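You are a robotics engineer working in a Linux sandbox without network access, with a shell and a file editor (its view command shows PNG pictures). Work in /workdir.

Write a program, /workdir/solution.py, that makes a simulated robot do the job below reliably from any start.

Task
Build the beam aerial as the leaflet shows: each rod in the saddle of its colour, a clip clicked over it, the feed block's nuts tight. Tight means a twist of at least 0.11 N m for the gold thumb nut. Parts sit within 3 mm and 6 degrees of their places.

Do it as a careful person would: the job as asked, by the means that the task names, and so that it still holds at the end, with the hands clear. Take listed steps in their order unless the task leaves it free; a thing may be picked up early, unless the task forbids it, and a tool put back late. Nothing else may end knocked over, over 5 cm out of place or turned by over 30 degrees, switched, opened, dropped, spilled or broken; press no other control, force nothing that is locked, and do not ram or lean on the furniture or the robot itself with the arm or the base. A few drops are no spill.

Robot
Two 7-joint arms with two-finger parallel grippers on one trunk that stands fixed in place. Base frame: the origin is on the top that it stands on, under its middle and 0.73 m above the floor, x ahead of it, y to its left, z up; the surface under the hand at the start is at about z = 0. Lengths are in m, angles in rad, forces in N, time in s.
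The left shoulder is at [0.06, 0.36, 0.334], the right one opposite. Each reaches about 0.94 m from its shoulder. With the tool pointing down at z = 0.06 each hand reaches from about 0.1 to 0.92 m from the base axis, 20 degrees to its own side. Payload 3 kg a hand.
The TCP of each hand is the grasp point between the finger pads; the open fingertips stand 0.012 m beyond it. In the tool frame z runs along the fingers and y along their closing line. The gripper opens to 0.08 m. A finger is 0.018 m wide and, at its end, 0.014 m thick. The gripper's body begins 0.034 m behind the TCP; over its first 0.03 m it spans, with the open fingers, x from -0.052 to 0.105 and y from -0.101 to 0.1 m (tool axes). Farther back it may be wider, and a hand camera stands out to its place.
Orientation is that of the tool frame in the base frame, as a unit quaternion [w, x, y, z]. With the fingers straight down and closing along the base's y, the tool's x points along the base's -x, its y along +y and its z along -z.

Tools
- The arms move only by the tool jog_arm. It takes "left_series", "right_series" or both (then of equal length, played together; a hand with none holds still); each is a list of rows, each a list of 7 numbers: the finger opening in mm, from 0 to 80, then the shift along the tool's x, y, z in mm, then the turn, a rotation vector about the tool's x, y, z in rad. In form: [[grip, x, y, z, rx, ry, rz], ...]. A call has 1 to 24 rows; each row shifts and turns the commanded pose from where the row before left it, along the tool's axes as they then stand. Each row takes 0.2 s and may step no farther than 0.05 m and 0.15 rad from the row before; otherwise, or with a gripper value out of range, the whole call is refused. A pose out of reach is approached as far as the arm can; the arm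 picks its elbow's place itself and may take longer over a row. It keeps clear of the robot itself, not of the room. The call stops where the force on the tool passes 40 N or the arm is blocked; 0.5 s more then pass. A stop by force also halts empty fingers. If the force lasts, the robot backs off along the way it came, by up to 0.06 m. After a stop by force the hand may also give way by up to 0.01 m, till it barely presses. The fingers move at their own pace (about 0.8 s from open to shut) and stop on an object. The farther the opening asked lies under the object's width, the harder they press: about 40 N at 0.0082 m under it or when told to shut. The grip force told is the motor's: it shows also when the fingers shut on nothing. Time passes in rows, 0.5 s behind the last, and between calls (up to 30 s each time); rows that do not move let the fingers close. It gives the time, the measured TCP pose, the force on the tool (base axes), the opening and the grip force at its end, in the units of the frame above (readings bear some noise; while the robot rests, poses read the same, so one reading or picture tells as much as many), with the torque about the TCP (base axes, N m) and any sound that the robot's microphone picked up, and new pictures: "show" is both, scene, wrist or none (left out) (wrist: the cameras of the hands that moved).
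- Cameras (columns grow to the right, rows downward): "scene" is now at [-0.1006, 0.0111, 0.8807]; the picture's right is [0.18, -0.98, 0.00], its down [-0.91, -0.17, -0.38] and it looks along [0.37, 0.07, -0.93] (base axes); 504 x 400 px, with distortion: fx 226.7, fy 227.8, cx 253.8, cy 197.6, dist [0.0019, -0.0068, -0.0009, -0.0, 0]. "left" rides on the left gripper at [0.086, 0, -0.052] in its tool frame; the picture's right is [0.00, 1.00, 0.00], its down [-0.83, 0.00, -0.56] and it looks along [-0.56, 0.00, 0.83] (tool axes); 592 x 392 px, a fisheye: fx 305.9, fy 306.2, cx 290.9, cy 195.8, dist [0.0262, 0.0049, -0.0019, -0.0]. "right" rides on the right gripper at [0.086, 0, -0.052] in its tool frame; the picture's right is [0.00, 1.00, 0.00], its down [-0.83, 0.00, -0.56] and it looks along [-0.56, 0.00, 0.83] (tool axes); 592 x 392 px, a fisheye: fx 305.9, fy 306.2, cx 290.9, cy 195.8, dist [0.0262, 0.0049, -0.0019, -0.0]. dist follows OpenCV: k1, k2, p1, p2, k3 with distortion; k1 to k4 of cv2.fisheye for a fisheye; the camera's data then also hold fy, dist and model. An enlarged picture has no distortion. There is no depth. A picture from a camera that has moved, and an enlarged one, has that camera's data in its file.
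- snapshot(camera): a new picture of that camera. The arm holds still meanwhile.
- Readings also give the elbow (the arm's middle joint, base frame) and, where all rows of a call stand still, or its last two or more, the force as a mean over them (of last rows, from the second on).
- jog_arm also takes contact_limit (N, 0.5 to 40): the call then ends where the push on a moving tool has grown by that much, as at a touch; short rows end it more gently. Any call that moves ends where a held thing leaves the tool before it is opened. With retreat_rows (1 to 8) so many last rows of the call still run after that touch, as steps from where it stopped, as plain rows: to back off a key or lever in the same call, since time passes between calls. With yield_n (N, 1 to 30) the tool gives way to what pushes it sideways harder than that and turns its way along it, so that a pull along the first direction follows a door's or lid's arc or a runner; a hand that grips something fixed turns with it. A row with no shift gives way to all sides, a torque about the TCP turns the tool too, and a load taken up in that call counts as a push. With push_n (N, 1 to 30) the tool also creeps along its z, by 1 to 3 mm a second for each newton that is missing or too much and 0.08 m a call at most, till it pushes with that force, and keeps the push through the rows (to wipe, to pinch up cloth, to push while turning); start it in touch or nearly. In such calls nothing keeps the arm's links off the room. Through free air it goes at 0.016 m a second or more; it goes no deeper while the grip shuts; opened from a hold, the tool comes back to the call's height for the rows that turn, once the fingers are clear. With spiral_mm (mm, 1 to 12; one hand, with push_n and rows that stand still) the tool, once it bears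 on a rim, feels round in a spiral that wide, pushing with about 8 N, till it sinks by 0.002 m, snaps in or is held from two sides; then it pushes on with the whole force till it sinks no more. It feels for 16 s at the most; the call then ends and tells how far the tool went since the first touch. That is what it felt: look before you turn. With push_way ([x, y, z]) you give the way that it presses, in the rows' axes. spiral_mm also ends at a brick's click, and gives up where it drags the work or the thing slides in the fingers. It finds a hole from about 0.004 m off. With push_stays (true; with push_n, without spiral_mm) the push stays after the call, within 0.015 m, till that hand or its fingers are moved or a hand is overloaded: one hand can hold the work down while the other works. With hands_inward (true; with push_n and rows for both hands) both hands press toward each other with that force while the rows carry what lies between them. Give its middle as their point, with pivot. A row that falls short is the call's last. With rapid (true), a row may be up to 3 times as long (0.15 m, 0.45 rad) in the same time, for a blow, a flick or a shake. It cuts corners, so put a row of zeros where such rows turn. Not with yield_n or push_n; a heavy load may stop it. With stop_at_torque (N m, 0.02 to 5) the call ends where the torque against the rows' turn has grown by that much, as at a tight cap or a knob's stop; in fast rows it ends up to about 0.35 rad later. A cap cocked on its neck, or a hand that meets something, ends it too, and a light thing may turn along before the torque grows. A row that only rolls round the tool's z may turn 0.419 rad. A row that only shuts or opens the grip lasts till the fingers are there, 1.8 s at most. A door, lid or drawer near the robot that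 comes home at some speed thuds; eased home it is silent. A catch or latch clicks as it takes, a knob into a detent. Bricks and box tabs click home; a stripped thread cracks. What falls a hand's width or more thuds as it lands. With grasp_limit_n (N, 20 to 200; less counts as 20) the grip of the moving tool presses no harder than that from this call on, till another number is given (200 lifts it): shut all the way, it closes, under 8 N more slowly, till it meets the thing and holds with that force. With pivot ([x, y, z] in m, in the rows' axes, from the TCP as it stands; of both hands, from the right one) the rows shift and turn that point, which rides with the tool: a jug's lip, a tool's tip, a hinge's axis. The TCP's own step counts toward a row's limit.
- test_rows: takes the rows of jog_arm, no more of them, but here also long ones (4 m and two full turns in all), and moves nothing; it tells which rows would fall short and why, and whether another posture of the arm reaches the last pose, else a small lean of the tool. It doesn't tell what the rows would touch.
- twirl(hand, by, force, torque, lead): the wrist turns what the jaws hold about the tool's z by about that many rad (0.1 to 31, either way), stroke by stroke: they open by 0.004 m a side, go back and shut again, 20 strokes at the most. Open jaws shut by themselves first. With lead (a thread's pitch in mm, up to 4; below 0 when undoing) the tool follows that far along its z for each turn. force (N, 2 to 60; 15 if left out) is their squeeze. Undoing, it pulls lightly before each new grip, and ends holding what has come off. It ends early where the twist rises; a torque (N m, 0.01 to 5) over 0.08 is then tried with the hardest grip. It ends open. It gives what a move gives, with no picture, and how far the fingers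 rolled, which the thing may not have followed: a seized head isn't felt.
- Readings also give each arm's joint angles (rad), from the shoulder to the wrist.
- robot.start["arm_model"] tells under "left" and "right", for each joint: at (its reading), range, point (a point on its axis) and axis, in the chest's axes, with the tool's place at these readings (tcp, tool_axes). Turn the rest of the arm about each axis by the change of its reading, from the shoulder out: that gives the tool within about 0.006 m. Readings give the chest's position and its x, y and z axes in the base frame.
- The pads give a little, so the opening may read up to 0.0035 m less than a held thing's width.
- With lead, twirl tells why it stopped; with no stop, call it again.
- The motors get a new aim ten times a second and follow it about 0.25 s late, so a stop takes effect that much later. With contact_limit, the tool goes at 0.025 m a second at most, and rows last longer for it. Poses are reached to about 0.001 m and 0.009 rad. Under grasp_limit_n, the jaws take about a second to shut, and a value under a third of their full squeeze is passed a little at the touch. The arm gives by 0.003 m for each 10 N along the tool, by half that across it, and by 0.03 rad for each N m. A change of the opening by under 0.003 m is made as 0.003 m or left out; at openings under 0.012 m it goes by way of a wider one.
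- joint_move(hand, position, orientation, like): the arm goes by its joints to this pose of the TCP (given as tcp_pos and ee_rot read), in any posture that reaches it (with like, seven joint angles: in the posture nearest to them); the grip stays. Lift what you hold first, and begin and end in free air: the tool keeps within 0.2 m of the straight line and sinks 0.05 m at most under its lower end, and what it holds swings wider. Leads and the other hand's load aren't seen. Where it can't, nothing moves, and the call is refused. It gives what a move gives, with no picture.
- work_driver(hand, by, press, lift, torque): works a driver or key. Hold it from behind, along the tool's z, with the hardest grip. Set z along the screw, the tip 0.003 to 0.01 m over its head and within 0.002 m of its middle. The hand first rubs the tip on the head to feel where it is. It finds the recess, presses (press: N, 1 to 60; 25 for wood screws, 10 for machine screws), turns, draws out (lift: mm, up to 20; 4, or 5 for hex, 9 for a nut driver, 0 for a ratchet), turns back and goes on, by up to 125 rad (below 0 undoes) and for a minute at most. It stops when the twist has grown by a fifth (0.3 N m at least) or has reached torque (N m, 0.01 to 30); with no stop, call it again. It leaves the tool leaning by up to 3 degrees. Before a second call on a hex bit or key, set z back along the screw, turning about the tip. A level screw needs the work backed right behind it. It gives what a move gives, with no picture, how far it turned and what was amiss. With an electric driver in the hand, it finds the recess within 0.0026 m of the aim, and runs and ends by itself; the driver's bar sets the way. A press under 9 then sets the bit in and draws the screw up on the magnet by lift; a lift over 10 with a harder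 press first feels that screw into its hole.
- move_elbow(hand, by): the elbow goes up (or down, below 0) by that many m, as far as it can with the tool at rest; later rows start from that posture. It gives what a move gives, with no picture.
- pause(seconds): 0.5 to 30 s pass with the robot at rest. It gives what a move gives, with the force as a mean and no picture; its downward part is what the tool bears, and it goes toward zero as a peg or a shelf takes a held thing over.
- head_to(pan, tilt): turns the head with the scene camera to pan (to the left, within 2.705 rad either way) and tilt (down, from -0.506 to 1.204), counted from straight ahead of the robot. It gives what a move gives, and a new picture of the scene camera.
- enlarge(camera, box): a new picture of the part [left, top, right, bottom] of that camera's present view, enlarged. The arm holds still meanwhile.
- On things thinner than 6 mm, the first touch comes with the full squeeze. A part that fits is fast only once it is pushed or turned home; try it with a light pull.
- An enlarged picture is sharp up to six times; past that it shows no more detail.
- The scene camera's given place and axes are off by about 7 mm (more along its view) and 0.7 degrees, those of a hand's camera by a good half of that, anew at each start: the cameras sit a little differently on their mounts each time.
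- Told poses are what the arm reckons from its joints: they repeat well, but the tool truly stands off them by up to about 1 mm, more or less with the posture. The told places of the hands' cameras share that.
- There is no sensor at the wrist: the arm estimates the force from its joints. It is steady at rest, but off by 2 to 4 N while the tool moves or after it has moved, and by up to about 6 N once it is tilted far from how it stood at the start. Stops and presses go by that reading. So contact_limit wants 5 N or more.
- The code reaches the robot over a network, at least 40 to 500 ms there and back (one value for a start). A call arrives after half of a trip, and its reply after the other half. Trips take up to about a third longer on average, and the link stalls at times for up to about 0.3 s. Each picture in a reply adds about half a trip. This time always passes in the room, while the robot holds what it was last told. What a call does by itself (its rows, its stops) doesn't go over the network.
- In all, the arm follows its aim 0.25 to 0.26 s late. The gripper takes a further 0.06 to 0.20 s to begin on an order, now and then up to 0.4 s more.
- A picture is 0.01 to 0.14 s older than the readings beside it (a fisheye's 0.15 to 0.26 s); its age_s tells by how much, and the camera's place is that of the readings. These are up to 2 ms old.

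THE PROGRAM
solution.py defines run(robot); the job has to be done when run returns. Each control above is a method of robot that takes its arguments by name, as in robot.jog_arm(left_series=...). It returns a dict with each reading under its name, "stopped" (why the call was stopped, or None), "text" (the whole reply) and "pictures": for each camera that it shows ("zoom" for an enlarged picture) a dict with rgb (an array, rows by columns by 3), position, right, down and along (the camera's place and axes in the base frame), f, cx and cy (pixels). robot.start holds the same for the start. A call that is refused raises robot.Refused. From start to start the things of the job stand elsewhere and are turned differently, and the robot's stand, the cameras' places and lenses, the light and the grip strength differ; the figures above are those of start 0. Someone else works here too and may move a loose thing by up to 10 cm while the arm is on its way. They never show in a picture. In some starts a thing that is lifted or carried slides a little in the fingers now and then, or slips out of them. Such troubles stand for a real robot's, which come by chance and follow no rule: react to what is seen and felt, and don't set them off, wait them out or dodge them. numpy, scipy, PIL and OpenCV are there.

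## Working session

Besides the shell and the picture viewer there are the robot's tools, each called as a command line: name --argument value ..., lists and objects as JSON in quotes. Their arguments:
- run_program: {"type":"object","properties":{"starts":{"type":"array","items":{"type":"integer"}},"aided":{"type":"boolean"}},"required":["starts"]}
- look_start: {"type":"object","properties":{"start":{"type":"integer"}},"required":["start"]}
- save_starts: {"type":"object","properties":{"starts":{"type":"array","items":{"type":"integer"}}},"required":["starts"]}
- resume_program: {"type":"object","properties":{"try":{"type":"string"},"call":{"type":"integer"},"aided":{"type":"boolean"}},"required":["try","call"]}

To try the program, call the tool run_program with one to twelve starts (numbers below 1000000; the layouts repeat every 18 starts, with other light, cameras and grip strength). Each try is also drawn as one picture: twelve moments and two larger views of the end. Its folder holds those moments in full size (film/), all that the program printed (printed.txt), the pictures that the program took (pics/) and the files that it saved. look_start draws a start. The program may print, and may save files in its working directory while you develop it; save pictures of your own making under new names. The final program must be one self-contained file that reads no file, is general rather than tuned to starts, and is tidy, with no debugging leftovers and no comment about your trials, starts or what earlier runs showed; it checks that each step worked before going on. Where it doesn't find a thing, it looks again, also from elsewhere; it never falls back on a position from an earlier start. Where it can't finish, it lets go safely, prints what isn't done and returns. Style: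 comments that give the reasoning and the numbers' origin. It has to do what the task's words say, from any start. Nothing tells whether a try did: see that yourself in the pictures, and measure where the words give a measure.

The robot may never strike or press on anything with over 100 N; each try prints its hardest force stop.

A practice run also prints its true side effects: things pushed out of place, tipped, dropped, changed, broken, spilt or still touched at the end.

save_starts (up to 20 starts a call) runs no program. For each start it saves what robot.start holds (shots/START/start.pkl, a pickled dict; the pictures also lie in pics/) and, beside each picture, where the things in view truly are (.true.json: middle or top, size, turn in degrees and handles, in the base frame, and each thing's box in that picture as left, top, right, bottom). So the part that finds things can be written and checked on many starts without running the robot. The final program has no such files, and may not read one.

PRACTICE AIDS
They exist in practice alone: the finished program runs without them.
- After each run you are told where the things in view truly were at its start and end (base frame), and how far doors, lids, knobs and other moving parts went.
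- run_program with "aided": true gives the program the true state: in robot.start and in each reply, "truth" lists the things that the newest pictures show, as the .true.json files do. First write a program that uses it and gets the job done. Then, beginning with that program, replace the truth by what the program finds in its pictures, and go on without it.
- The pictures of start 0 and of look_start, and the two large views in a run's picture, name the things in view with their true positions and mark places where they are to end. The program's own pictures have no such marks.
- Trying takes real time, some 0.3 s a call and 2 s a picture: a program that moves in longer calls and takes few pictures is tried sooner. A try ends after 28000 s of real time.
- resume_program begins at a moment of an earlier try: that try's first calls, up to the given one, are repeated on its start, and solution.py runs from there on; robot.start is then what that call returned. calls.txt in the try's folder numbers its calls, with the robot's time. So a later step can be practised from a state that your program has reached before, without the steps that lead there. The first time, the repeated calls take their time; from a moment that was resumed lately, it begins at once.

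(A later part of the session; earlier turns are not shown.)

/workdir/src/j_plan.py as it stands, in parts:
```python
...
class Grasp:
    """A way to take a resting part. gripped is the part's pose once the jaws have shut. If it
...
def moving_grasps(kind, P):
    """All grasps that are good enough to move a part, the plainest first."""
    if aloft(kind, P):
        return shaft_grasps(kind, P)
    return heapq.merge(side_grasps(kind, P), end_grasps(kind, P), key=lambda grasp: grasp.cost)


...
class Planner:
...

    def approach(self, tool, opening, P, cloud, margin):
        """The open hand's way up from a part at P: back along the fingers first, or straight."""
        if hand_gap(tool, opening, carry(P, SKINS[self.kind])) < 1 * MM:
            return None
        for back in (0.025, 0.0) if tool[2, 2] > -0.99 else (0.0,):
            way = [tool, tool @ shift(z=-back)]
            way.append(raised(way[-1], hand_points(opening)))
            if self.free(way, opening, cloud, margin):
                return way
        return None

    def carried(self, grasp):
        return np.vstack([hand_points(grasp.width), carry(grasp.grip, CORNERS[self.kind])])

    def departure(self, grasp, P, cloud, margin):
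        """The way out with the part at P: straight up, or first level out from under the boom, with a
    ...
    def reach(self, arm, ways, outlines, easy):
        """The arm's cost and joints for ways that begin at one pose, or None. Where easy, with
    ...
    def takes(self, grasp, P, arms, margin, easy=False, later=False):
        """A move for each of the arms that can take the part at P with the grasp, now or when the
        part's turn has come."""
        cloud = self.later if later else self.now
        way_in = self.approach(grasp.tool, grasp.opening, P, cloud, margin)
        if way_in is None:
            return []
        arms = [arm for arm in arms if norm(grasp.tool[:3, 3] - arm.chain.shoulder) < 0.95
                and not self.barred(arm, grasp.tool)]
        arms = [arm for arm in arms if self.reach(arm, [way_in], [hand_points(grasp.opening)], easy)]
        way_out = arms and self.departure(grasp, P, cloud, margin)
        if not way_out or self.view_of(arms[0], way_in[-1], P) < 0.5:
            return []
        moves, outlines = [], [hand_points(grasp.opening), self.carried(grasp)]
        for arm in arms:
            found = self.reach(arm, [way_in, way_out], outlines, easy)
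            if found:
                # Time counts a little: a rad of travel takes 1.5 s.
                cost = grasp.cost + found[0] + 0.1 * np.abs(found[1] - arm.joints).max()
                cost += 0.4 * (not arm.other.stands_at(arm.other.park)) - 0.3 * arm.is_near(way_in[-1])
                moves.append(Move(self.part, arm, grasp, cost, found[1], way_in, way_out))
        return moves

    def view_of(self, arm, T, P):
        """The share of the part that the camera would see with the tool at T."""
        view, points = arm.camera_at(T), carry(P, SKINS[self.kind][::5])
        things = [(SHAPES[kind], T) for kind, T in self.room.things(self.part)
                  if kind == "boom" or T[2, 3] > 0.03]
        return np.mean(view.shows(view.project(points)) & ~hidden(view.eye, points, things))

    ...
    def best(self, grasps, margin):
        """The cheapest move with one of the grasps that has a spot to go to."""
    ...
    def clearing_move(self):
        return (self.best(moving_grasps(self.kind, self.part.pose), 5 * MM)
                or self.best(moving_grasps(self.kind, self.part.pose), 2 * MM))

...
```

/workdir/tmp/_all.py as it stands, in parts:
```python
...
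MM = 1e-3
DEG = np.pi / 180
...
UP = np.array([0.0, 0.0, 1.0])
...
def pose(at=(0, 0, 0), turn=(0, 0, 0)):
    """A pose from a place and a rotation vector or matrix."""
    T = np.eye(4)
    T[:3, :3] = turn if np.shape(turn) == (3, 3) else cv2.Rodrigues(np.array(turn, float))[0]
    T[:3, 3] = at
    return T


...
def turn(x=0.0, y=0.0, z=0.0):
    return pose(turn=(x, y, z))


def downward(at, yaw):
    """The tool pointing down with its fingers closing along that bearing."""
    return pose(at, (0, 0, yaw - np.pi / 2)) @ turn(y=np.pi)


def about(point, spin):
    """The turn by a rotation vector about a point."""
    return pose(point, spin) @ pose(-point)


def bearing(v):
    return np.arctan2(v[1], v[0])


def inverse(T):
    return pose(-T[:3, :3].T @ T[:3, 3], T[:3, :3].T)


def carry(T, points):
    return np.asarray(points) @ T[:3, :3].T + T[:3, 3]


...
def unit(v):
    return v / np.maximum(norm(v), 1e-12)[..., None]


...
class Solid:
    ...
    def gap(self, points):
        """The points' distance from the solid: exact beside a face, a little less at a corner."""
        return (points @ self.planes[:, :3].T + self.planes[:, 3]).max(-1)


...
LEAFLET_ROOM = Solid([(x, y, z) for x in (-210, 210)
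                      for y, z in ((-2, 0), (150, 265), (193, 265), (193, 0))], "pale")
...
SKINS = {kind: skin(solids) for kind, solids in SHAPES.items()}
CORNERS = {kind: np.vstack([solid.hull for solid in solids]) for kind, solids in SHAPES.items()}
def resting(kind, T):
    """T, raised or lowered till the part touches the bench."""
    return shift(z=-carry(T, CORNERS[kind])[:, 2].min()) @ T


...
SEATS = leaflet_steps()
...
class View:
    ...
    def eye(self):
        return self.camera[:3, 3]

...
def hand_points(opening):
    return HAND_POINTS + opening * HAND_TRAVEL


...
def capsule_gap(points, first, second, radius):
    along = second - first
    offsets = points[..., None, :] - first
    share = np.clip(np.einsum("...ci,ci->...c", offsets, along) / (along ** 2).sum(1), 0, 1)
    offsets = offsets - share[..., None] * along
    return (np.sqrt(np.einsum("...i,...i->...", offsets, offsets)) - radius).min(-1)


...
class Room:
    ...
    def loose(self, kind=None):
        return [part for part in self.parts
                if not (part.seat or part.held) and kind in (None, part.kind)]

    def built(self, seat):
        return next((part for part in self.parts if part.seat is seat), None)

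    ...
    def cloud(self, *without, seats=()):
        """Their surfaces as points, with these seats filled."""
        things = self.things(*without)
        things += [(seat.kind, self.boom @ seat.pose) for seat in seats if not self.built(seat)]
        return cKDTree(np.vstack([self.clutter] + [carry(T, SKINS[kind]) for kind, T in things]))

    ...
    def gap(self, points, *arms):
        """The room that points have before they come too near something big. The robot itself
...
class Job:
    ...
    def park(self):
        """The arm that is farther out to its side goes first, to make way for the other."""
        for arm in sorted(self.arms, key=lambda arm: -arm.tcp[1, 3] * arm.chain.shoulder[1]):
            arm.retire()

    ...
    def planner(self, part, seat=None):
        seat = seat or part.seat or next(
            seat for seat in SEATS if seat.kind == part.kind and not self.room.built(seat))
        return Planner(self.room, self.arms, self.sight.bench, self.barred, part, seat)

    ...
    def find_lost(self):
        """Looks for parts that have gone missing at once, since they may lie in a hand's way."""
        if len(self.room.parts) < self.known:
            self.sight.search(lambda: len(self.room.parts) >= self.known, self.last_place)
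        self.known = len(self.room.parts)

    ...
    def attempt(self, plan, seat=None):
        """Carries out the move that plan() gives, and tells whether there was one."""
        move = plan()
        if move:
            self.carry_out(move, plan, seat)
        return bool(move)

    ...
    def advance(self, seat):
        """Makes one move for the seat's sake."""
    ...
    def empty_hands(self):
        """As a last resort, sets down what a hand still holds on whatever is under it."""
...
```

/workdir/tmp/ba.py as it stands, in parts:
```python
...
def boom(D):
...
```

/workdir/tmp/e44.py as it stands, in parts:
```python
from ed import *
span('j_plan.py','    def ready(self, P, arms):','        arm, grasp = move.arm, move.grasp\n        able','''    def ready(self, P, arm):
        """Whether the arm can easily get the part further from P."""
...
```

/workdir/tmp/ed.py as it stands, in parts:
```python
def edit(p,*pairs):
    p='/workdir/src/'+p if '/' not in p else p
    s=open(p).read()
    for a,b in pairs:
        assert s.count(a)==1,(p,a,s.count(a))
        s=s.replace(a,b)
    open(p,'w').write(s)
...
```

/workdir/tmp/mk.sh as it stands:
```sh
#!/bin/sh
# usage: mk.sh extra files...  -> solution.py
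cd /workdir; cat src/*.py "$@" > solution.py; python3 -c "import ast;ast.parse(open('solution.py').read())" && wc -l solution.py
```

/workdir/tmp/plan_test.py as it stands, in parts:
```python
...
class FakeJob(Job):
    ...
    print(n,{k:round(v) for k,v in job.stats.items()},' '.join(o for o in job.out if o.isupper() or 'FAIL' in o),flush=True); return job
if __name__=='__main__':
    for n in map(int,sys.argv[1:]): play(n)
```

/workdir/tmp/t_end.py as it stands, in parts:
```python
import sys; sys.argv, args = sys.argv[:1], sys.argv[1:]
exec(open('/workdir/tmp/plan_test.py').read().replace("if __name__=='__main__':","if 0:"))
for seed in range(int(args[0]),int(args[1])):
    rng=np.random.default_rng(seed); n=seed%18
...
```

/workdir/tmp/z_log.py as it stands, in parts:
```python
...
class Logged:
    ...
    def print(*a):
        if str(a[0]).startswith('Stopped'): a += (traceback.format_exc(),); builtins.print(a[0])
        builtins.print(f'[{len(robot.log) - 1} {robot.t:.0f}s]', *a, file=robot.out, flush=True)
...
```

```bash
cd /workdir/tmp; export OMP_NUM_THREADS=1 OPENBLAS_NUM_THREADS=1; diff -r src_042 ../src | grep -c '^[<>]'; cat > t_end2.py <<'E'
import sys; sys.argv, args = sys.argv[:1], sys.argv[1:]
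exec(open('/workdir/tmp/plan_test.py').read().replace("if __name__=='__main__':","if 0:"))
import builtins
for seed in map(int,args):
    rng=np.random.default_rng(seed); n=seed%18
    job=FakeJob(n); room=job.room
    block=room.loose('block')[0]
    while True:
        at=carry(room.boom,(rng.uniform(-.35,.35),rng.uniform(-.25,.22),0))
        T=resting('block',pose(at,(0,0,rng.uniform(0,6.3)))@turn(y=np.pi/2))
        pts=carry(T,SKINS['block'])
        if room.cloud(block).query(pts)[0].min()>0.004 and capsule_gap(pts,*room.trunk).min()>0 and LEAFLET_ROOM.gap(carry(inverse(room.leaflet),pts)).min()>0: break
    block.pose=T; pl=job.planner(block); c=collections.Counter()
    for g in moving_grasps('block',T):
        w=pl.approach(g.tool,g.opening,T,pl.now,2*MM)
        if w is None: c['approach']+=1; continue
        arms=[a for a in job.arms if pl.reach(a,[w],[hand_points(g.opening)],False)]
        if not arms: c['reach']+=1; continue
        o=pl.departure(g,T,pl.now,2*MM)
        if not o: c['depart']+=1; continue
        if pl.view_of(arms[0],w[-1],T)<0.5: c['view']+=1; continue
        m=pl.takes(g,T,job.arms,2*MM)
        c['ok' if m else 'reach2']+=1
    print('#',seed,T[:3,3].round(3),'rod',T[:2,1].round(2),'trunk',round(capsule_gap(pts,*room.trunk).min(),3),'leaflet',round(LEAFLET_ROOM.gap(carry(inverse(room.leaflet),pts)).min(),3),dict(c))
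E
timeout 500 python3 t_end2.py 10 19 41 58 114 16 35 73 80 | grep '^#'
```

```text
74
# 10 [ 0.224 -0.361  0.034] rod [0.87 0.49] trunk 0.024 leaflet 0.262 {'reach': 145, 'reach2': 23}
# 19 [0.223 0.316 0.034] rod [ 0.98 -0.19] trunk 0.012 leaflet 0.213 {'reach': 143, 'reach2': 25}
# 41 [ 0.527 -0.322  0.034] rod [-0.81 -0.59] trunk 0.324 leaflet 0.004 {'reach2': 111, 'reach': 19, 'approach': 38}
# 58 [0.528 0.211 0.034] rod [-0.77  0.63] trunk 0.34 leaflet 0.005 {'reach2': 113, 'reach': 11, 'approach': 44}
# 114 [ 0.145 -0.201  0.034] rod [-0.4  -0.92] trunk 0.023 leaflet 0.288 {'reach': 133, 'reach2': 35}
# 16 [ 0.164 -0.303  0.034] rod [ 0.95 -0.32] trunk 0.009 leaflet 0.266 {'reach': 168}
# 35 [ 0.172 -0.404  0.034] rod [-0.01  1.  ] trunk 0.034 leaflet 0.348 {'reach': 168}
# 73 [ 0.182 -0.331  0.034] rod [-0.2   0.98] trunk 0.043 leaflet 0.286 {'reach': 168}
# 80 [ 0.136 -0.304  0.034] rod [-0.23  0.97] trunk 0.008 leaflet 0.378 {'reach': 168}
```

```bash
cd /workdir/tmp; export OMP_NUM_THREADS=1 OPENBLAS_NUM_THREADS=1; python3 - <<'E'
from ed import edit, span
edit('j_plan.py', ('''        moves, outlines = [], [hand_points(grasp.opening), self.carried(grasp)]
        for arm in arms:
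''','''        # The part may lie nearer to a big thing than a hand may come, but mustn't get nearer still.
        gaps = [self.room.gap(carry(T @ grasp.grip, CORNERS[self.kind])).min() for T in way_out]
        if min(gaps) < min(0, gaps[0] - 2 * MM):
            return []
        moves, outlines = [], [hand_points(grasp.opening), hand_points(grasp.width)]
        for arm in arms:
'''))
E
cat > t_any.py <<'E'
import sys; sys.argv, args = sys.argv[:1], sys.argv[1:]
exec(open('/workdir/tmp/plan_test.py').read().replace("if __name__=='__main__':","if 0:"))
mode=args[0]
seeds=range(int(args[1]),int(args[2])) if len(args)==3 and args[1]!='l' else map(int,args[2:])
for seed in seeds:
    rng=np.random.default_rng(seed); n=seed%18
    job=FakeJob(n); room=job.room
    k={'end':0,'block':0,'nut':2,'rod':3+seed//18%6}[mode]; seat=SEATS[k]
    for s in SEATS[:k]:
        p=room.loose(s.kind)[0]; p.seat=s; p.pose=room.boom@s.pose
    part=room.loose(seat.kind)[0]
    while True:
        at=carry(room.boom,(rng.uniform(-.35,.35),rng.uniform(-.25,.22),0))
        tilt={'end':turn(y=np.pi/2),'nut':turn(x=np.pi/2*rng.integers(3))}.get(mode,np.eye(4))
        T=resting(seat.kind,pose(at,(0,0,rng.uniform(0,6.3)))@tilt)
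        pts=carry(T,SKINS[seat.kind])
        if room.cloud(part).query(pts)[0].min()>0.004 and capsule_gap(pts,*room.trunk).min()>0 and LEAFLET_ROOM.gap(carry(inverse(room.leaflet),pts)).min()>0: break
    part.pose=T; t=time.time(); res='ok'
    try:
        for _ in range(12):
            if room.built(seat): break
            job.advance(seat)
        else: res='LOOP'
    except (Setback,RuntimeError,AttributeError) as e: res='FAIL '+str(e)
    print('#',seed,n,seat.kind,(inverse(room.boom)@T)[:2,3].round(2),T[:2,3].round(2),round(capsule_gap(pts,*room.trunk).min(),3),res,' '.join(job.out),round(time.time()-t),flush=True)
E
(timeout 560 python3 t_any.py end l 10 19 41 58 114 16 35 73 80 | grep '^#' > e1.txt;  timeout 400 python3 t_any.py block 0 72 | grep '^#' > e3.txt ) & timeout 560 python3 t_any.py rod 0 108 | grep '^#' > e2.txt; wait; cat e1.txt; wc -l e2.txt e3.txt; grep -h 'FAIL\|LOOP\|TRACE\|NOROUTE' e2.txt e3.txt
```

```text
# 10 10 block [ 0.32 -0.15] [ 0.22 -0.36] 0.031 ok TRACE bloR^0.9 bloR+0.2 1
# 19 1 block [0.1  0.18] [ 0.51 -0.09] 0.416 ok bloL^0.6/k180 bloL+0.6 2
# 41 5 block [ 0.24 -0.09] [ 0.29 -0.34] 0.151 ok bloL^0.5/k180 bloL+0.3 2
# 58 4 block [-0.34  0.07] [0.45 0.35] 0.248 ok bloL^0.2 bloL+0.4 1
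# 114 6 block [ 0.16 -0.18] [ 0.15 -0.2 ] 0.093 ok bloR^0.3/k180 bloR+0.2 1
# 16 16 block [ 0.09 -0.24] [ 0.09 -0.18] 0.031 ok bloL>0.5/l-15/r-5 bloR^0.6 bloR+0.2 3
# 35 17 block [-0.28 -0.25] [0.13 0.19] 0.05 ok bloR^0.5/k180 bloR+0.3 1
# 73 1 block [-0.2  -0.23] [0.09 0.2 ] 0.065 ok bloL^0.5 bloL+0.7 2
# 80 8 block [ 0.17 -0.24] [ 0.14 -0.3 ] 0.012 ok cliL>1.7/l-28/r5/k12/s25 TRACE cliL>2.6/l-28/r-5/k12/s25 redL>0.7 rake bloL^0.4/k180 bloL+0.2 9
   94 e2.txt
   72 e3.txt
  166 total
# 30 12 orange [-0.18 -0.05] [0.28 0.14] 0.158 ok purR>2.3/l-28/s25 TRACE yelR>0.6/r-9 greR>0.3/l-15 greR>0.9 rake oraR>0.9/r-5/k12 oraR+0.1 61
# 57 3 green [ 0.13 -0.03] [ 0.35 -0.32] 0.152 ok TRACE greR>2.8/r9/k12/s80 greR+0.7/l14 8
# 61 7 green [-0.09  0.11] [ 0.42 -0.01] 0.287 FAIL neither hand can get at the part bluR>2.0/l34 rake 50
# 63 9 green [-0.21 -0.17] [0.21 0.22] 0.124 ok TRACE greL+2.3/l-14 0
# 89 17 blue [0.05 0.11] [ 0.49 -0.14] 0.383 ok bluR>1.7/l-15/k24/s25 TRACE bluR+0.4/l-14 5
# 90 0 purple [-0.09  0.07] [0.45 0.1 ] 0.351 FAIL neither hand can get at the part bluL>0.8 rake cliL>0.2/r-5 bluL>0.9/l18 rake 72
# 51 15 block [ 0.31 -0.11] [ 0.27 -0.5 ] 0.108 ok TRACE bloR>1.2/l-15/r5 bloR+-0.1 3
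```

```bash
cd /workdir/tmp; export OMP_NUM_THREADS=1 OPENBLAS_NUM_THREADS=1; sed -i 's/^for seed in range(int(args\[0\]),int(args\[1\])):/for seed in (range(int(args[0]),int(args[1])) if len(args)==2 else map(int,args)):/' t_end.py; (timeout 500 python3 t_end.py 10 19 41 58 114 16 35 73 80 | grep '^[0-9]' > e1.txt; timeout 400 python3 plan_test.py 0 1 2 3 4 5 6 7 | grep '^[0-9]' > e3.txt) & timeout 550 python3 plan_test.py 8 9 10 11 12 13 14 15 16 17 | grep '^[0-9]' > e2.txt; wait; cat e1.txt e3.txt e2.txt | cut -c1-170; cd ..; tmp/mk.sh tmp/z_log.py
```

```text
10 10 [ 0.32 -0.15] ok bloR^1.5 bloR+0.3 1
19 1 [-0.31 -0.1 ] ok bloL>1.3/l48 bloL^0.6/k180 bloL+0.7 3
41 5 [0.23 0.15] ok bloL^0.3 bloL+0.2 2
58 4 [-0.2   0.15] ok bloR^0.4/k180 bloR+0.2 1
114 6 [ 0.16 -0.18] ok bloL>0.4/l-15 bloL^0.6 bloL+0.3 2
16 16 [ 0.21 -0.16] ok oraR>1.6/l34/r-5 nutL>0.8/l-15 cliL>1.4/l-28/r-5/k12 bluR>0.7/l18/s25 redL>1.2 rake bloL^0.5/k180/s25 bloL+0.3 23
35 17 [ 0.31 -0.2 ] ok cliR>2.2/l34/r5 TRACE yelR>1.6/l34 cliL>1.0/l-15/k12 cliL>1.7/l18/r-5 yelL>2.8/l34 rake bloR^0.5 bloR+0.3 31
73 1 [ 0.34 -0.15] ok yelL>0.4/r-5 cliL>0.8/l-15 oraL>0.2/l-15 cliR^0.7 redL>1.4 rake bloL^0.4 bloL+0.8 14
80 8 [ 0.17 -0.24] ok cliL>1.7/l-28/r5/k12/s25 cliL>2.6/l-28/r-5/k12 cliL>0.2 purL>0.1 redL>0.7 rake bloL^0.5 bloL+0.3 13
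0 {'moves': 29, 'vias': 17, 'fail': 1, 'travel': 231, 'high': 181, 'edge': 155, 'len': 764, 'cpu': 43} TRACE
1 {'moves': 27, 'vias': 28, 'fail': 1, 'travel': 244, 'high': 203, 'edge': 101, 'len': 1005, 'cpu': 28} TRACE
2 {'moves': 29, 'vias': 16, 'fail': 0, 'travel': 247, 'high': 177, 'edge': 171, 'len': 1032, 'cpu': 29} 
3 {'moves': 29, 'vias': 14, 'fail': 0, 'travel': 228, 'high': 191, 'edge': 148, 'len': 884, 'cpu': 23} 
4 {'moves': 28, 'vias': 16, 'fail': 0, 'travel': 228, 'high': 174, 'edge': 161, 'len': 981, 'cpu': 18} 
5 {'moves': 27, 'vias': 10, 'fail': 0, 'travel': 218, 'high': 206, 'edge': 148, 'len': 983, 'cpu': 23} 
6 {'moves': 32, 'vias': 26, 'fail': 1, 'travel': 278, 'high': 196, 'edge': -33, 'len': 1104, 'cpu': 54} TRACE
7 {'moves': 30, 'vias': 12, 'fail': 0, 'travel': 233, 'high': 189, 'edge': 168, 'len': 945, 'cpu': 39} 
8 {'moves': 32, 'vias': 17, 'fail': 0, 'travel': 257, 'high': 223, 'edge': 107, 'len': 975, 'cpu': 38} 
9 {'moves': 30, 'vias': 18, 'fail': 0, 'travel': 258, 'high': 179, 'edge': 155, 'len': 1025, 'cpu': 23} 
10 {'moves': 29, 'vias': 14, 'fail': 0, 'travel': 243, 'high': 200, 'edge': 206, 'len': 875, 'cpu': 28} 
11 {'moves': 29, 'vias': 15, 'fail': 0, 'travel': 227, 'high': 279, 'edge': 146, 'len': 1069, 'cpu': 32} 
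12 {'moves': 30, 'vias': 20, 'fail': 1, 'travel': 261, 'high': 228, 'edge': 120, 'len': 1146, 'cpu': 28} TRACE
13 {'moves': 30, 'vias': 14, 'fail': 2, 'travel': 233, 'high': 192, 'edge': 193, 'len': 995, 'cpu': 35} NOROUTE TRACE
14 {'moves': 30, 'vias': 17, 'fail': 0, 'travel': 244, 'high': 180, 'edge': 187, 'len': 1006, 'cpu': 22} 
15 {'moves': 29, 'vias': 16, 'fail': 1, 'travel': 225, 'high': 225, 'edge': 111, 'len': 916, 'cpu': 27} TRACE
16 {'moves': 30, 'vias': 21, 'fail': 0, 'travel': 282, 'high': 243, 'edge': 117, 'len': 1124, 'cpu': 35} 
17 {'moves': 29, 'vias': 14, 'fail': 2, 'travel': 233, 'high': 190, 'edge': 153, 'len': 979, 'cpu': 38} TRACE TRACE
2791 solution.py
```

```bash
cd /workdir/tmp; export OMP_NUM_THREADS=1 OPENBLAS_NUM_THREADS=1; SRC=/workdir/tmp/src_042 timeout 400 python3 plan_test.py 0 6 13 17 | grep '^[0-9]' | cut -c1-170; sed -n 104,124p ../runs/042_start5001/calls.txt | tr '\n' ';'
```

```text
0 {'moves': 29, 'vias': 17, 'fail': 1, 'travel': 231, 'high': 181, 'edge': 155, 'len': 764, 'cpu': 47} TRACE
6 {'moves': 33, 'vias': 27, 'fail': 1, 'travel': 285, 'high': 196, 'edge': -33, 'len': 1114, 'cpu': 55} TRACE
13 {'moves': 30, 'vias': 14, 'fail': 2, 'travel': 233, 'high': 192, 'edge': 193, 'len': 995, 'cpu': 32} NOROUTE TRACE
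17 {'moves': 29, 'vias': 14, 'fail': 2, 'travel': 233, 'high': 190, 'edge': 153, 'len': 979, 'cpu': 34} TRACE TRACE
104 221.0 s snapshot;105 230.8 s enlarge;106 236.3 s joint_move;107 236.4 s snapshot;108 262.7 s enlarge;109 266.2 s joint_move;110 268.9 s joint_move;111 270.0 s head_to;112 270.4 s enlarge;113 270.6 s enlarge;114 270.8 s enlarge;115 271.0 s enlarge;116 271.2 s enlarge;117 271.4 s enlarge;118 271.6 s enlarge;119 271.9 s enlarge;120 291.1 s enlarge;121 295.4 s enlarge;122 300.6 s joint_move;123 303.2 s joint_move;124 303.4 s snapshot;
```

resume_program --try "042_start5001" --call 111

```text
start 5001: the program ran to its end; ended at 270 s after 0 calls; force stops 0; side effects: none; picture: runs/043_start5001/film.png
truly, at the start (base frame, m): red aerial rod middle [0.414, 0.123, 0.007], turned 1.0 degrees; orange aerial rod middle [0.317, -0.367, 0.007], turned -180.0 degrees; yellow aerial rod middle [0.442, -0.276, 0.007], turned -179.0 degrees; green aerial rod middle [0.351, 0.357, 0.007], turned 130.0 degrees; blue aerial rod middle [0.245, -0.642, 0.007], turned 37.0 degrees; purple aerial rod middle [0.317, 0.146, 0.007], turned -71.0 degrees; black feed block middle [0.46, -0.096, 0.007], turned 26.0 degrees; white saddle clip middle [0.333, -0.198, 0.008], turned 177.0 degrees; white saddle clip middle [0.13, 0.012, 0.008], turned 29.0 degrees; white saddle clip middle [0.494, 0.05, 0.008], turned -116.0 degrees; white saddle clip middle [0.359, -0.479, 0.008], turned 106.0 degrees; white saddle clip middle [0.297, -0.054, 0.008], turned 109.0 degrees; white saddle clip middle [0.265, -0.423, 0.008], turned 25.0 degrees; gold thumb nut middle [0.513, -0.479, 0.007], turned 12.0 degrees; gold thumb nut middle [0.592, -0.573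, 0.007], turned 31.0 degrees; aerial leaflet middle [0.677, -0.18, 0.133], turned -90.0 degrees
truly, at the end (base frame, m): red aerial rod middle [0.414, 0.123, 0.007], turned 1.0 degrees; orange aerial rod middle [0.317, -0.367, 0.007], turned -180.0 degrees; yellow aerial rod middle [0.442, -0.276, 0.007], turned -179.0 degrees; green aerial rod middle [0.351, 0.357, 0.007], turned 130.0 degrees; blue aerial rod middle [0.245, -0.642, 0.007], turned 37.0 degrees; purple aerial rod middle [0.317, 0.146, 0.007], turned -71.0 degrees; black feed block middle [0.517, -0.075, 0.007], turned 21.0 degrees; white saddle clip middle [0.282, -0.202, 0.008], turned 180.0 degrees; white saddle clip middle [0.13, 0.012, 0.008], turned 29.0 degrees; white saddle clip middle [0.494, 0.05, 0.008], turned -116.0 degrees; white saddle clip middle [0.359, -0.479, 0.008], turned 106.0 degrees; white saddle clip middle [0.265, -0.423, 0.008], turned 25.0 degrees; gold thumb nut middle [0.513, -0.479, 0.007], turned 12.0 degrees; gold thumb nut middle [0.592, -0.573, 0.007], turned 31.0 degrees
solution.py", line 2310, in __init__
    self.arms = [Arm(robot, hand, self.room) for hand in HANDS]
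                 ~~~^^^^^^^^^^^^^^^^^^^^^^^^
  File "solution.py", line 1103, in __init__
    self.lens = robot.start["pictures"][hand]
                ~~~~~~~~~~~~~~~~~~~~~~~^^^^^^
KeyError: 'left'
```

```bash
cd /workdir/tmp; cat > z_end.py <<'E'


# Practice only: stands the block on its end, forgets it, and lets the program deal with it.
def end_test(self):
    room, seat = self.room, SEATS[0]
    for n in range(3):
        for _ in range(6):
            try:
                self.empty_hands(); self.find_lost()
                part = room.loose('block')[0]
                def plan():
                    gs = []
                    for P in (part.pose, part.pose @ turn(z=np.pi)):
                        top, middle = unit(P[:3, 0] * [1, 1, 0]), P[:3, 3]
                        axis = np.cross(top, UP)
                        rest, tipped = (resting('block', about(middle, a * DEG * axis) @ P) for a in (90, 85))
                        tool = downward(middle + 10.5 * MM * UP + 25 * MM * top, bearing(axis) + np.pi) @ turn(y=50 * DEG)
                        gs.append(Grasp(0, tool, 28 * MM, 38 * MM, P, tipped @ inverse(P) @ tool, rest))
                    return self.planner(part).best(gs, 5 * MM)
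                if self.attempt(plan): break
                self.attempt(lambda: self.planner(part).clearing_move())
            except Setback as e:
                print('TEST setback', e.args[0])
        print('TEST stood', part.pose[:3, 3], part.pose[2, :3])
        room.parts.remove(part); self.last_place = part.pose[:3, 3] if n == 0 else None
        if n: self.park()
        for _ in range(8):
            try:
                self.empty_hands(); self.find_lost()
                parts = room.loose('block')
                print('TEST sees', [(p.pose[:3, 3], p.pose[2, :3]) for p in parts])
                if room.built(seat) or (n < 2 and parts and parts[0].pose[2, 2] > 0.9): break
                if n == 1 and parts and not parts[0].halts:
                    self.attempt(lambda: self.planner(parts[0]).clearing_move())
                else:
                    self.advance(seat)
            except Setback as e:
                print('TEST setback', e.args[0])
Job.build = end_test
E
cd ..; tmp/mk.sh tmp/z_end.py tmp/z_log.py
```

```text
2830 solution.py
```

run_program --starts '[5001,6003,6005,6011]'

```text
start 5001: the program ran to its end; ended at 678 s after 370 calls; force stops 0; side effects: none; picture: runs/044_start5001/film.png
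truly, at the start (base frame, m): red aerial rod middle [0.414, 0.123, 0.007], turned 1.0 degrees; orange aerial rod middle [0.317, -0.367, 0.007], turned -180.0 degrees; yellow aerial rod middle [0.442, -0.276, 0.007], turned -179.0 degrees; green aerial rod middle [0.351, 0.357, 0.007], turned 130.0 degrees; blue aerial rod middle [0.245, -0.642, 0.007], turned 37.0 degrees; purple aerial rod middle [0.317, 0.146, 0.007], turned -71.0 degrees; black feed block middle [0.46, -0.096, 0.007], turned 26.0 degrees; white saddle clip middle [0.333, -0.198, 0.008], turned 177.0 degrees; white saddle clip middle [0.13, 0.012, 0.008], turned 29.0 degrees; white saddle clip middle [0.494, 0.05, 0.008], turned -116.0 degrees; white saddle clip middle [0.359, -0.479, 0.008], turned 106.0 degrees; white saddle clip middle [0.297, -0.054, 0.008], turned 109.0 degrees; white saddle clip middle [0.265, -0.423, 0.008], turned 25.0 degrees; gold thumb nut middle [0.513, -0.479, 0.007], turned 12.0 degrees; gold thumb nut middle [0.592, -0.573, 0.007], turned 31.0 degrees; aerial leaflet middle [0.677, -0.18, 0.133], turned -90.0 degrees
truly, at the end (base frame, m): red aerial rod middle [0.414, 0.123, 0.007], turned 1.0 degrees; orange aerial rod middle [0.317, -0.367, 0.007], turned -180.0 degrees; yellow aerial rod middle [0.442, -0.276, 0.007], turned -179.0 degrees; green aerial rod middle [0.351, 0.357, 0.007], turned 130.0 degrees; blue aerial rod middle [0.245, -0.642, 0.007], turned 37.0 degrees; purple aerial rod middle [0.317, 0.146, 0.007], turned -71.0 degrees; black feed block middle [0.38, -0.045, 0.059], turned 90.0 degrees; white saddle clip middle [0.333, -0.198, 0.008], turned 177.0 degrees; white saddle clip middle [0.494, 0.05, 0.008], turned -116.0 degrees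; white saddle clip middle [0.359, -0.479, 0.008], turned 106.0 degrees; white saddle clip middle [0.297, -0.054, 0.008], turned 109.0 degrees; white saddle clip middle [0.265, -0.423, 0.008], turned 25.0 degrees; gold thumb nut middle [0.513, -0.479, 0.007], turned 12.0 degrees; gold thumb nut middle [0.592, -0.573, 0.007], turned 31.0 degrees

start 6003: the program ran to its end; ended at 359 s after 231 calls; force stops 0; side effects: none; picture: runs/044_start6003/film.png
truly, at the start (base frame, m): red aerial rod middle [0.267, 0.2, 0.007], turned -14.0 degrees; orange aerial rod middle [0.3, -0.425, 0.007], turned 22.0 degrees; yellow aerial rod middle [0.398, -0.405, 0.007], turned -1.0 degrees; green aerial rod middle [0.492, 0.228, 0.007], turned 99.0 degrees; blue aerial rod middle [0.314, 0.011, 0.007], turned -112.0 degrees; purple aerial rod middle [0.342, 0.407, 0.007], turned 100.0 degrees; black feed block middle [0.469, -0.211, 0.007], turned 48.0 degrees; white saddle clip middle [0.404, 0.282, 0.008], turned 140.0 degrees; white saddle clip middle [0.302, -0.095, 0.008], turned -14.0 degrees; white saddle clip middle [0.46, 0.097, 0.008], turned -89.0 degrees; white saddle clip middle [0.18, 0.16, 0.008], turned -116.0 degrees; white saddle clip middle [0.513, 0.097, 0.008], turned -111.0 degrees; gold thumb nut middle [0.351, -0.093, 0.007], turned -138.0 degrees; aerial leaflet middle [0.667, -0.022, 0.133], turned -90.0 degrees; tape measure middle [0.69, -0.46, 0.033], turned -120.0 degrees; masking tape middle [0.68, 0.52, 0.013], turned -90.0 degrees
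truly, at the end (base frame, m): red aerial rod middle [0.267, 0.2, 0.007], turned -14.0 degrees; orange aerial rod middle [0.3, -0.425, 0.007], turned 22.0 degrees; yellow aerial rod middle [0.398, -0.405, 0.007], turned -1.0 degrees; green aerial rod middle [0.492, 0.228, 0.007], turned 99.0 degrees; blue aerial rod middle [0.314, 0.011, 0.007], turned -112.0 degrees; purple aerial rod middle [0.342, 0.407, 0.007], turned 100.0 degrees; black feed block middle [0.38, 0.156, 0.059], turned 90.0 degrees; white saddle clip middle [0.404, 0.282, 0.008], turned 140.0 degrees; white saddle clip middle [0.18, 0.16, 0.008], turned -116.0 degrees; white saddle clip middle [0.513, 0.097, 0.008], turned -111.0 degrees; gold thumb nut middle [0.215, -0.202, 0.007], turned 82.0 degrees

start 6005: the program ran to its end; ended at 522 s after 280 calls; force stops 0; side effects: none; picture: runs/044_start6005/film.png
truly, at the start (base frame, m): red aerial rod middle [0.184, -0.029, 0.007], turned -6.0 degrees; orange aerial rod middle [0.54, -0.583, 0.007], turned -54.0 degrees; green aerial rod middle [0.427, 0.231, 0.007], turned -144.0 degrees; blue aerial rod middle [0.272, -0.4, 0.007], turned 43.0 degrees; purple aerial rod middle [0.487, -0.005, 0.007], turned 118.0 degrees; black feed block middle [0.474, -0.214, 0.007], turned -151.0 degrees; white saddle clip middle [0.248, -0.21, 0.008], turned 44.0 degrees; white saddle clip middle [0.282, -0.154, 0.008], turned 58.0 degrees; white saddle clip middle [0.35, -0.141, 0.008], turned 83.0 degrees; white saddle clip middle [0.284, -0.254, 0.008], turned 8.0 degrees; white saddle clip middle [0.345, -0.565, 0.008], turned -172.0 degrees; white saddle clip middle [0.262, -0.298, 0.008], turned -28.0 degrees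; gold thumb nut middle [0.389, -0.496, 0.007], turned 167.0 degrees; gold thumb nut middle [0.479, -0.353, 0.007], turned 87.0 degrees; aerial leaflet middle [0.678, -0.197, 0.133], turned -90.0 degrees; tape measure middle [0.69, -0.66, 0.033], turned -120.0 degrees
truly, at the end (base frame, m): red aerial rod middle [0.184, -0.029, 0.007], turned -6.0 degrees; orange aerial rod middle [0.54, -0.583, 0.007], turned -54.0 degrees; yellow aerial rod middle [0.156, -0.564, 0.007], turned -18.0 degrees; green aerial rod middle [0.427, 0.231, 0.007], turned -144.0 degrees; blue aerial rod middle [0.272, -0.4, 0.007], turned 43.0 degrees; purple aerial rod middle [0.487, -0.005, 0.007], turned 118.0 degrees; black feed block middle [0.38, -0.045, 0.059], turned -90.0 degrees; white saddle clip middle [0.248, -0.21, 0.008], turned 44.0 degrees; white saddle clip middle [0.282, -0.154, 0.008], turned 58.0 degrees; white saddle clip middle [0.35, -0.141, 0.008], turned 83.0 degrees; white saddle clip middle [0.284, -0.254, 0.008], turned 8.0 degrees; white saddle clip middle [0.345, -0.565, 0.008], turned -172.0 degrees; white saddle clip middle [0.262, -0.298, 0.008], turned -28.0 degrees; gold thumb nut middle [0.389, -0.496, 0.007], turned 167.0 degrees; gold thumb nut middle [0.479, -0.353, 0.007], turned 87.0 degrees

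start 6011: the program ran to its end; ended at 535 s after 306 calls; force stops 0; side effects: none; picture: runs/044_start6011/film.png
truly, at the start (base frame, m): red aerial rod middle [0.419, -0.044, 0.007], turned 7.0 degrees; orange aerial rod middle [0.457, -0.215, 0.007], turned 142.0 degrees; yellow aerial rod middle [0.258, -0.512, 0.007], turned -55.0 degrees; green aerial rod middle [0.551, 0.252, 0.007], turned -163.0 degrees; blue aerial rod middle [0.502, -0.386, 0.007], turned -13.0 degrees; purple aerial rod middle [0.19, 0.252, 0.007], turned 110.0 degrees; black feed block middle [0.525, -0.05, 0.007], turned 0.0 degrees; white saddle clip middle [0.285, -0.209, 0.008], turned -145.0 degrees; white saddle clip middle [0.309, -0.397, 0.008], turned -22.0 degrees; white saddle clip middle [0.191, -0.239, 0.008], turned 16.0 degrees; white saddle clip middle [0.278, -0.063, 0.008], turned 101.0 degrees; white saddle clip middle [0.324, -0.086, 0.008], turned -110.0 degrees; gold thumb nut middle [0.447, -0.372, 0.007], turned 34.0 degrees; gold thumb nut middle [0.579, -0.435, 0.007], turned -171.0 degrees; aerial leaflet middle [0.677, -0.08, 0.133], turned -90.0 degrees; tape measure middle [0.69, -0.56, 0.033], turned -120.0 degrees
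truly, at the end (base frame, m): red aerial rod middle [0.419, -0.044, 0.007], turned 7.0 degrees; orange aerial rod middle [0.457, -0.215, 0.007], turned 142.0 degrees; yellow aerial rod middle [0.258, -0.512, 0.007], turned -55.0 degrees; green aerial rod middle [0.551, 0.252, 0.007], turned -163.0 degrees; blue aerial rod middle [0.502, -0.386, 0.007], turned -13.0 degrees; purple aerial rod middle [0.19, 0.252, 0.007], turned 110.0 degrees; black feed block middle [0.38, 0.055, 0.059], turned 90.0 degrees; white saddle clip middle [0.285, -0.209, 0.008], turned -145.0 degrees; white saddle clip middle [0.309, -0.397, 0.008], turned -22.0 degrees; white saddle clip middle [0.191, -0.239, 0.008], turned 16.0 degrees; white saddle clip middle [0.278, -0.063, 0.008], turned 101.0 degrees; white saddle clip middle [0.227, -0.401, 0.008], turned -174.0 degrees; white saddle clip middle [0.324, -0.086, 0.008], turned -110.0 degrees; gold thumb nut middle [0.447, -0.372, 0.007], turned 34.0 degrees; gold thumb nut middle [0.579, -0.435, 0.007], turned -171.0 degrees
```

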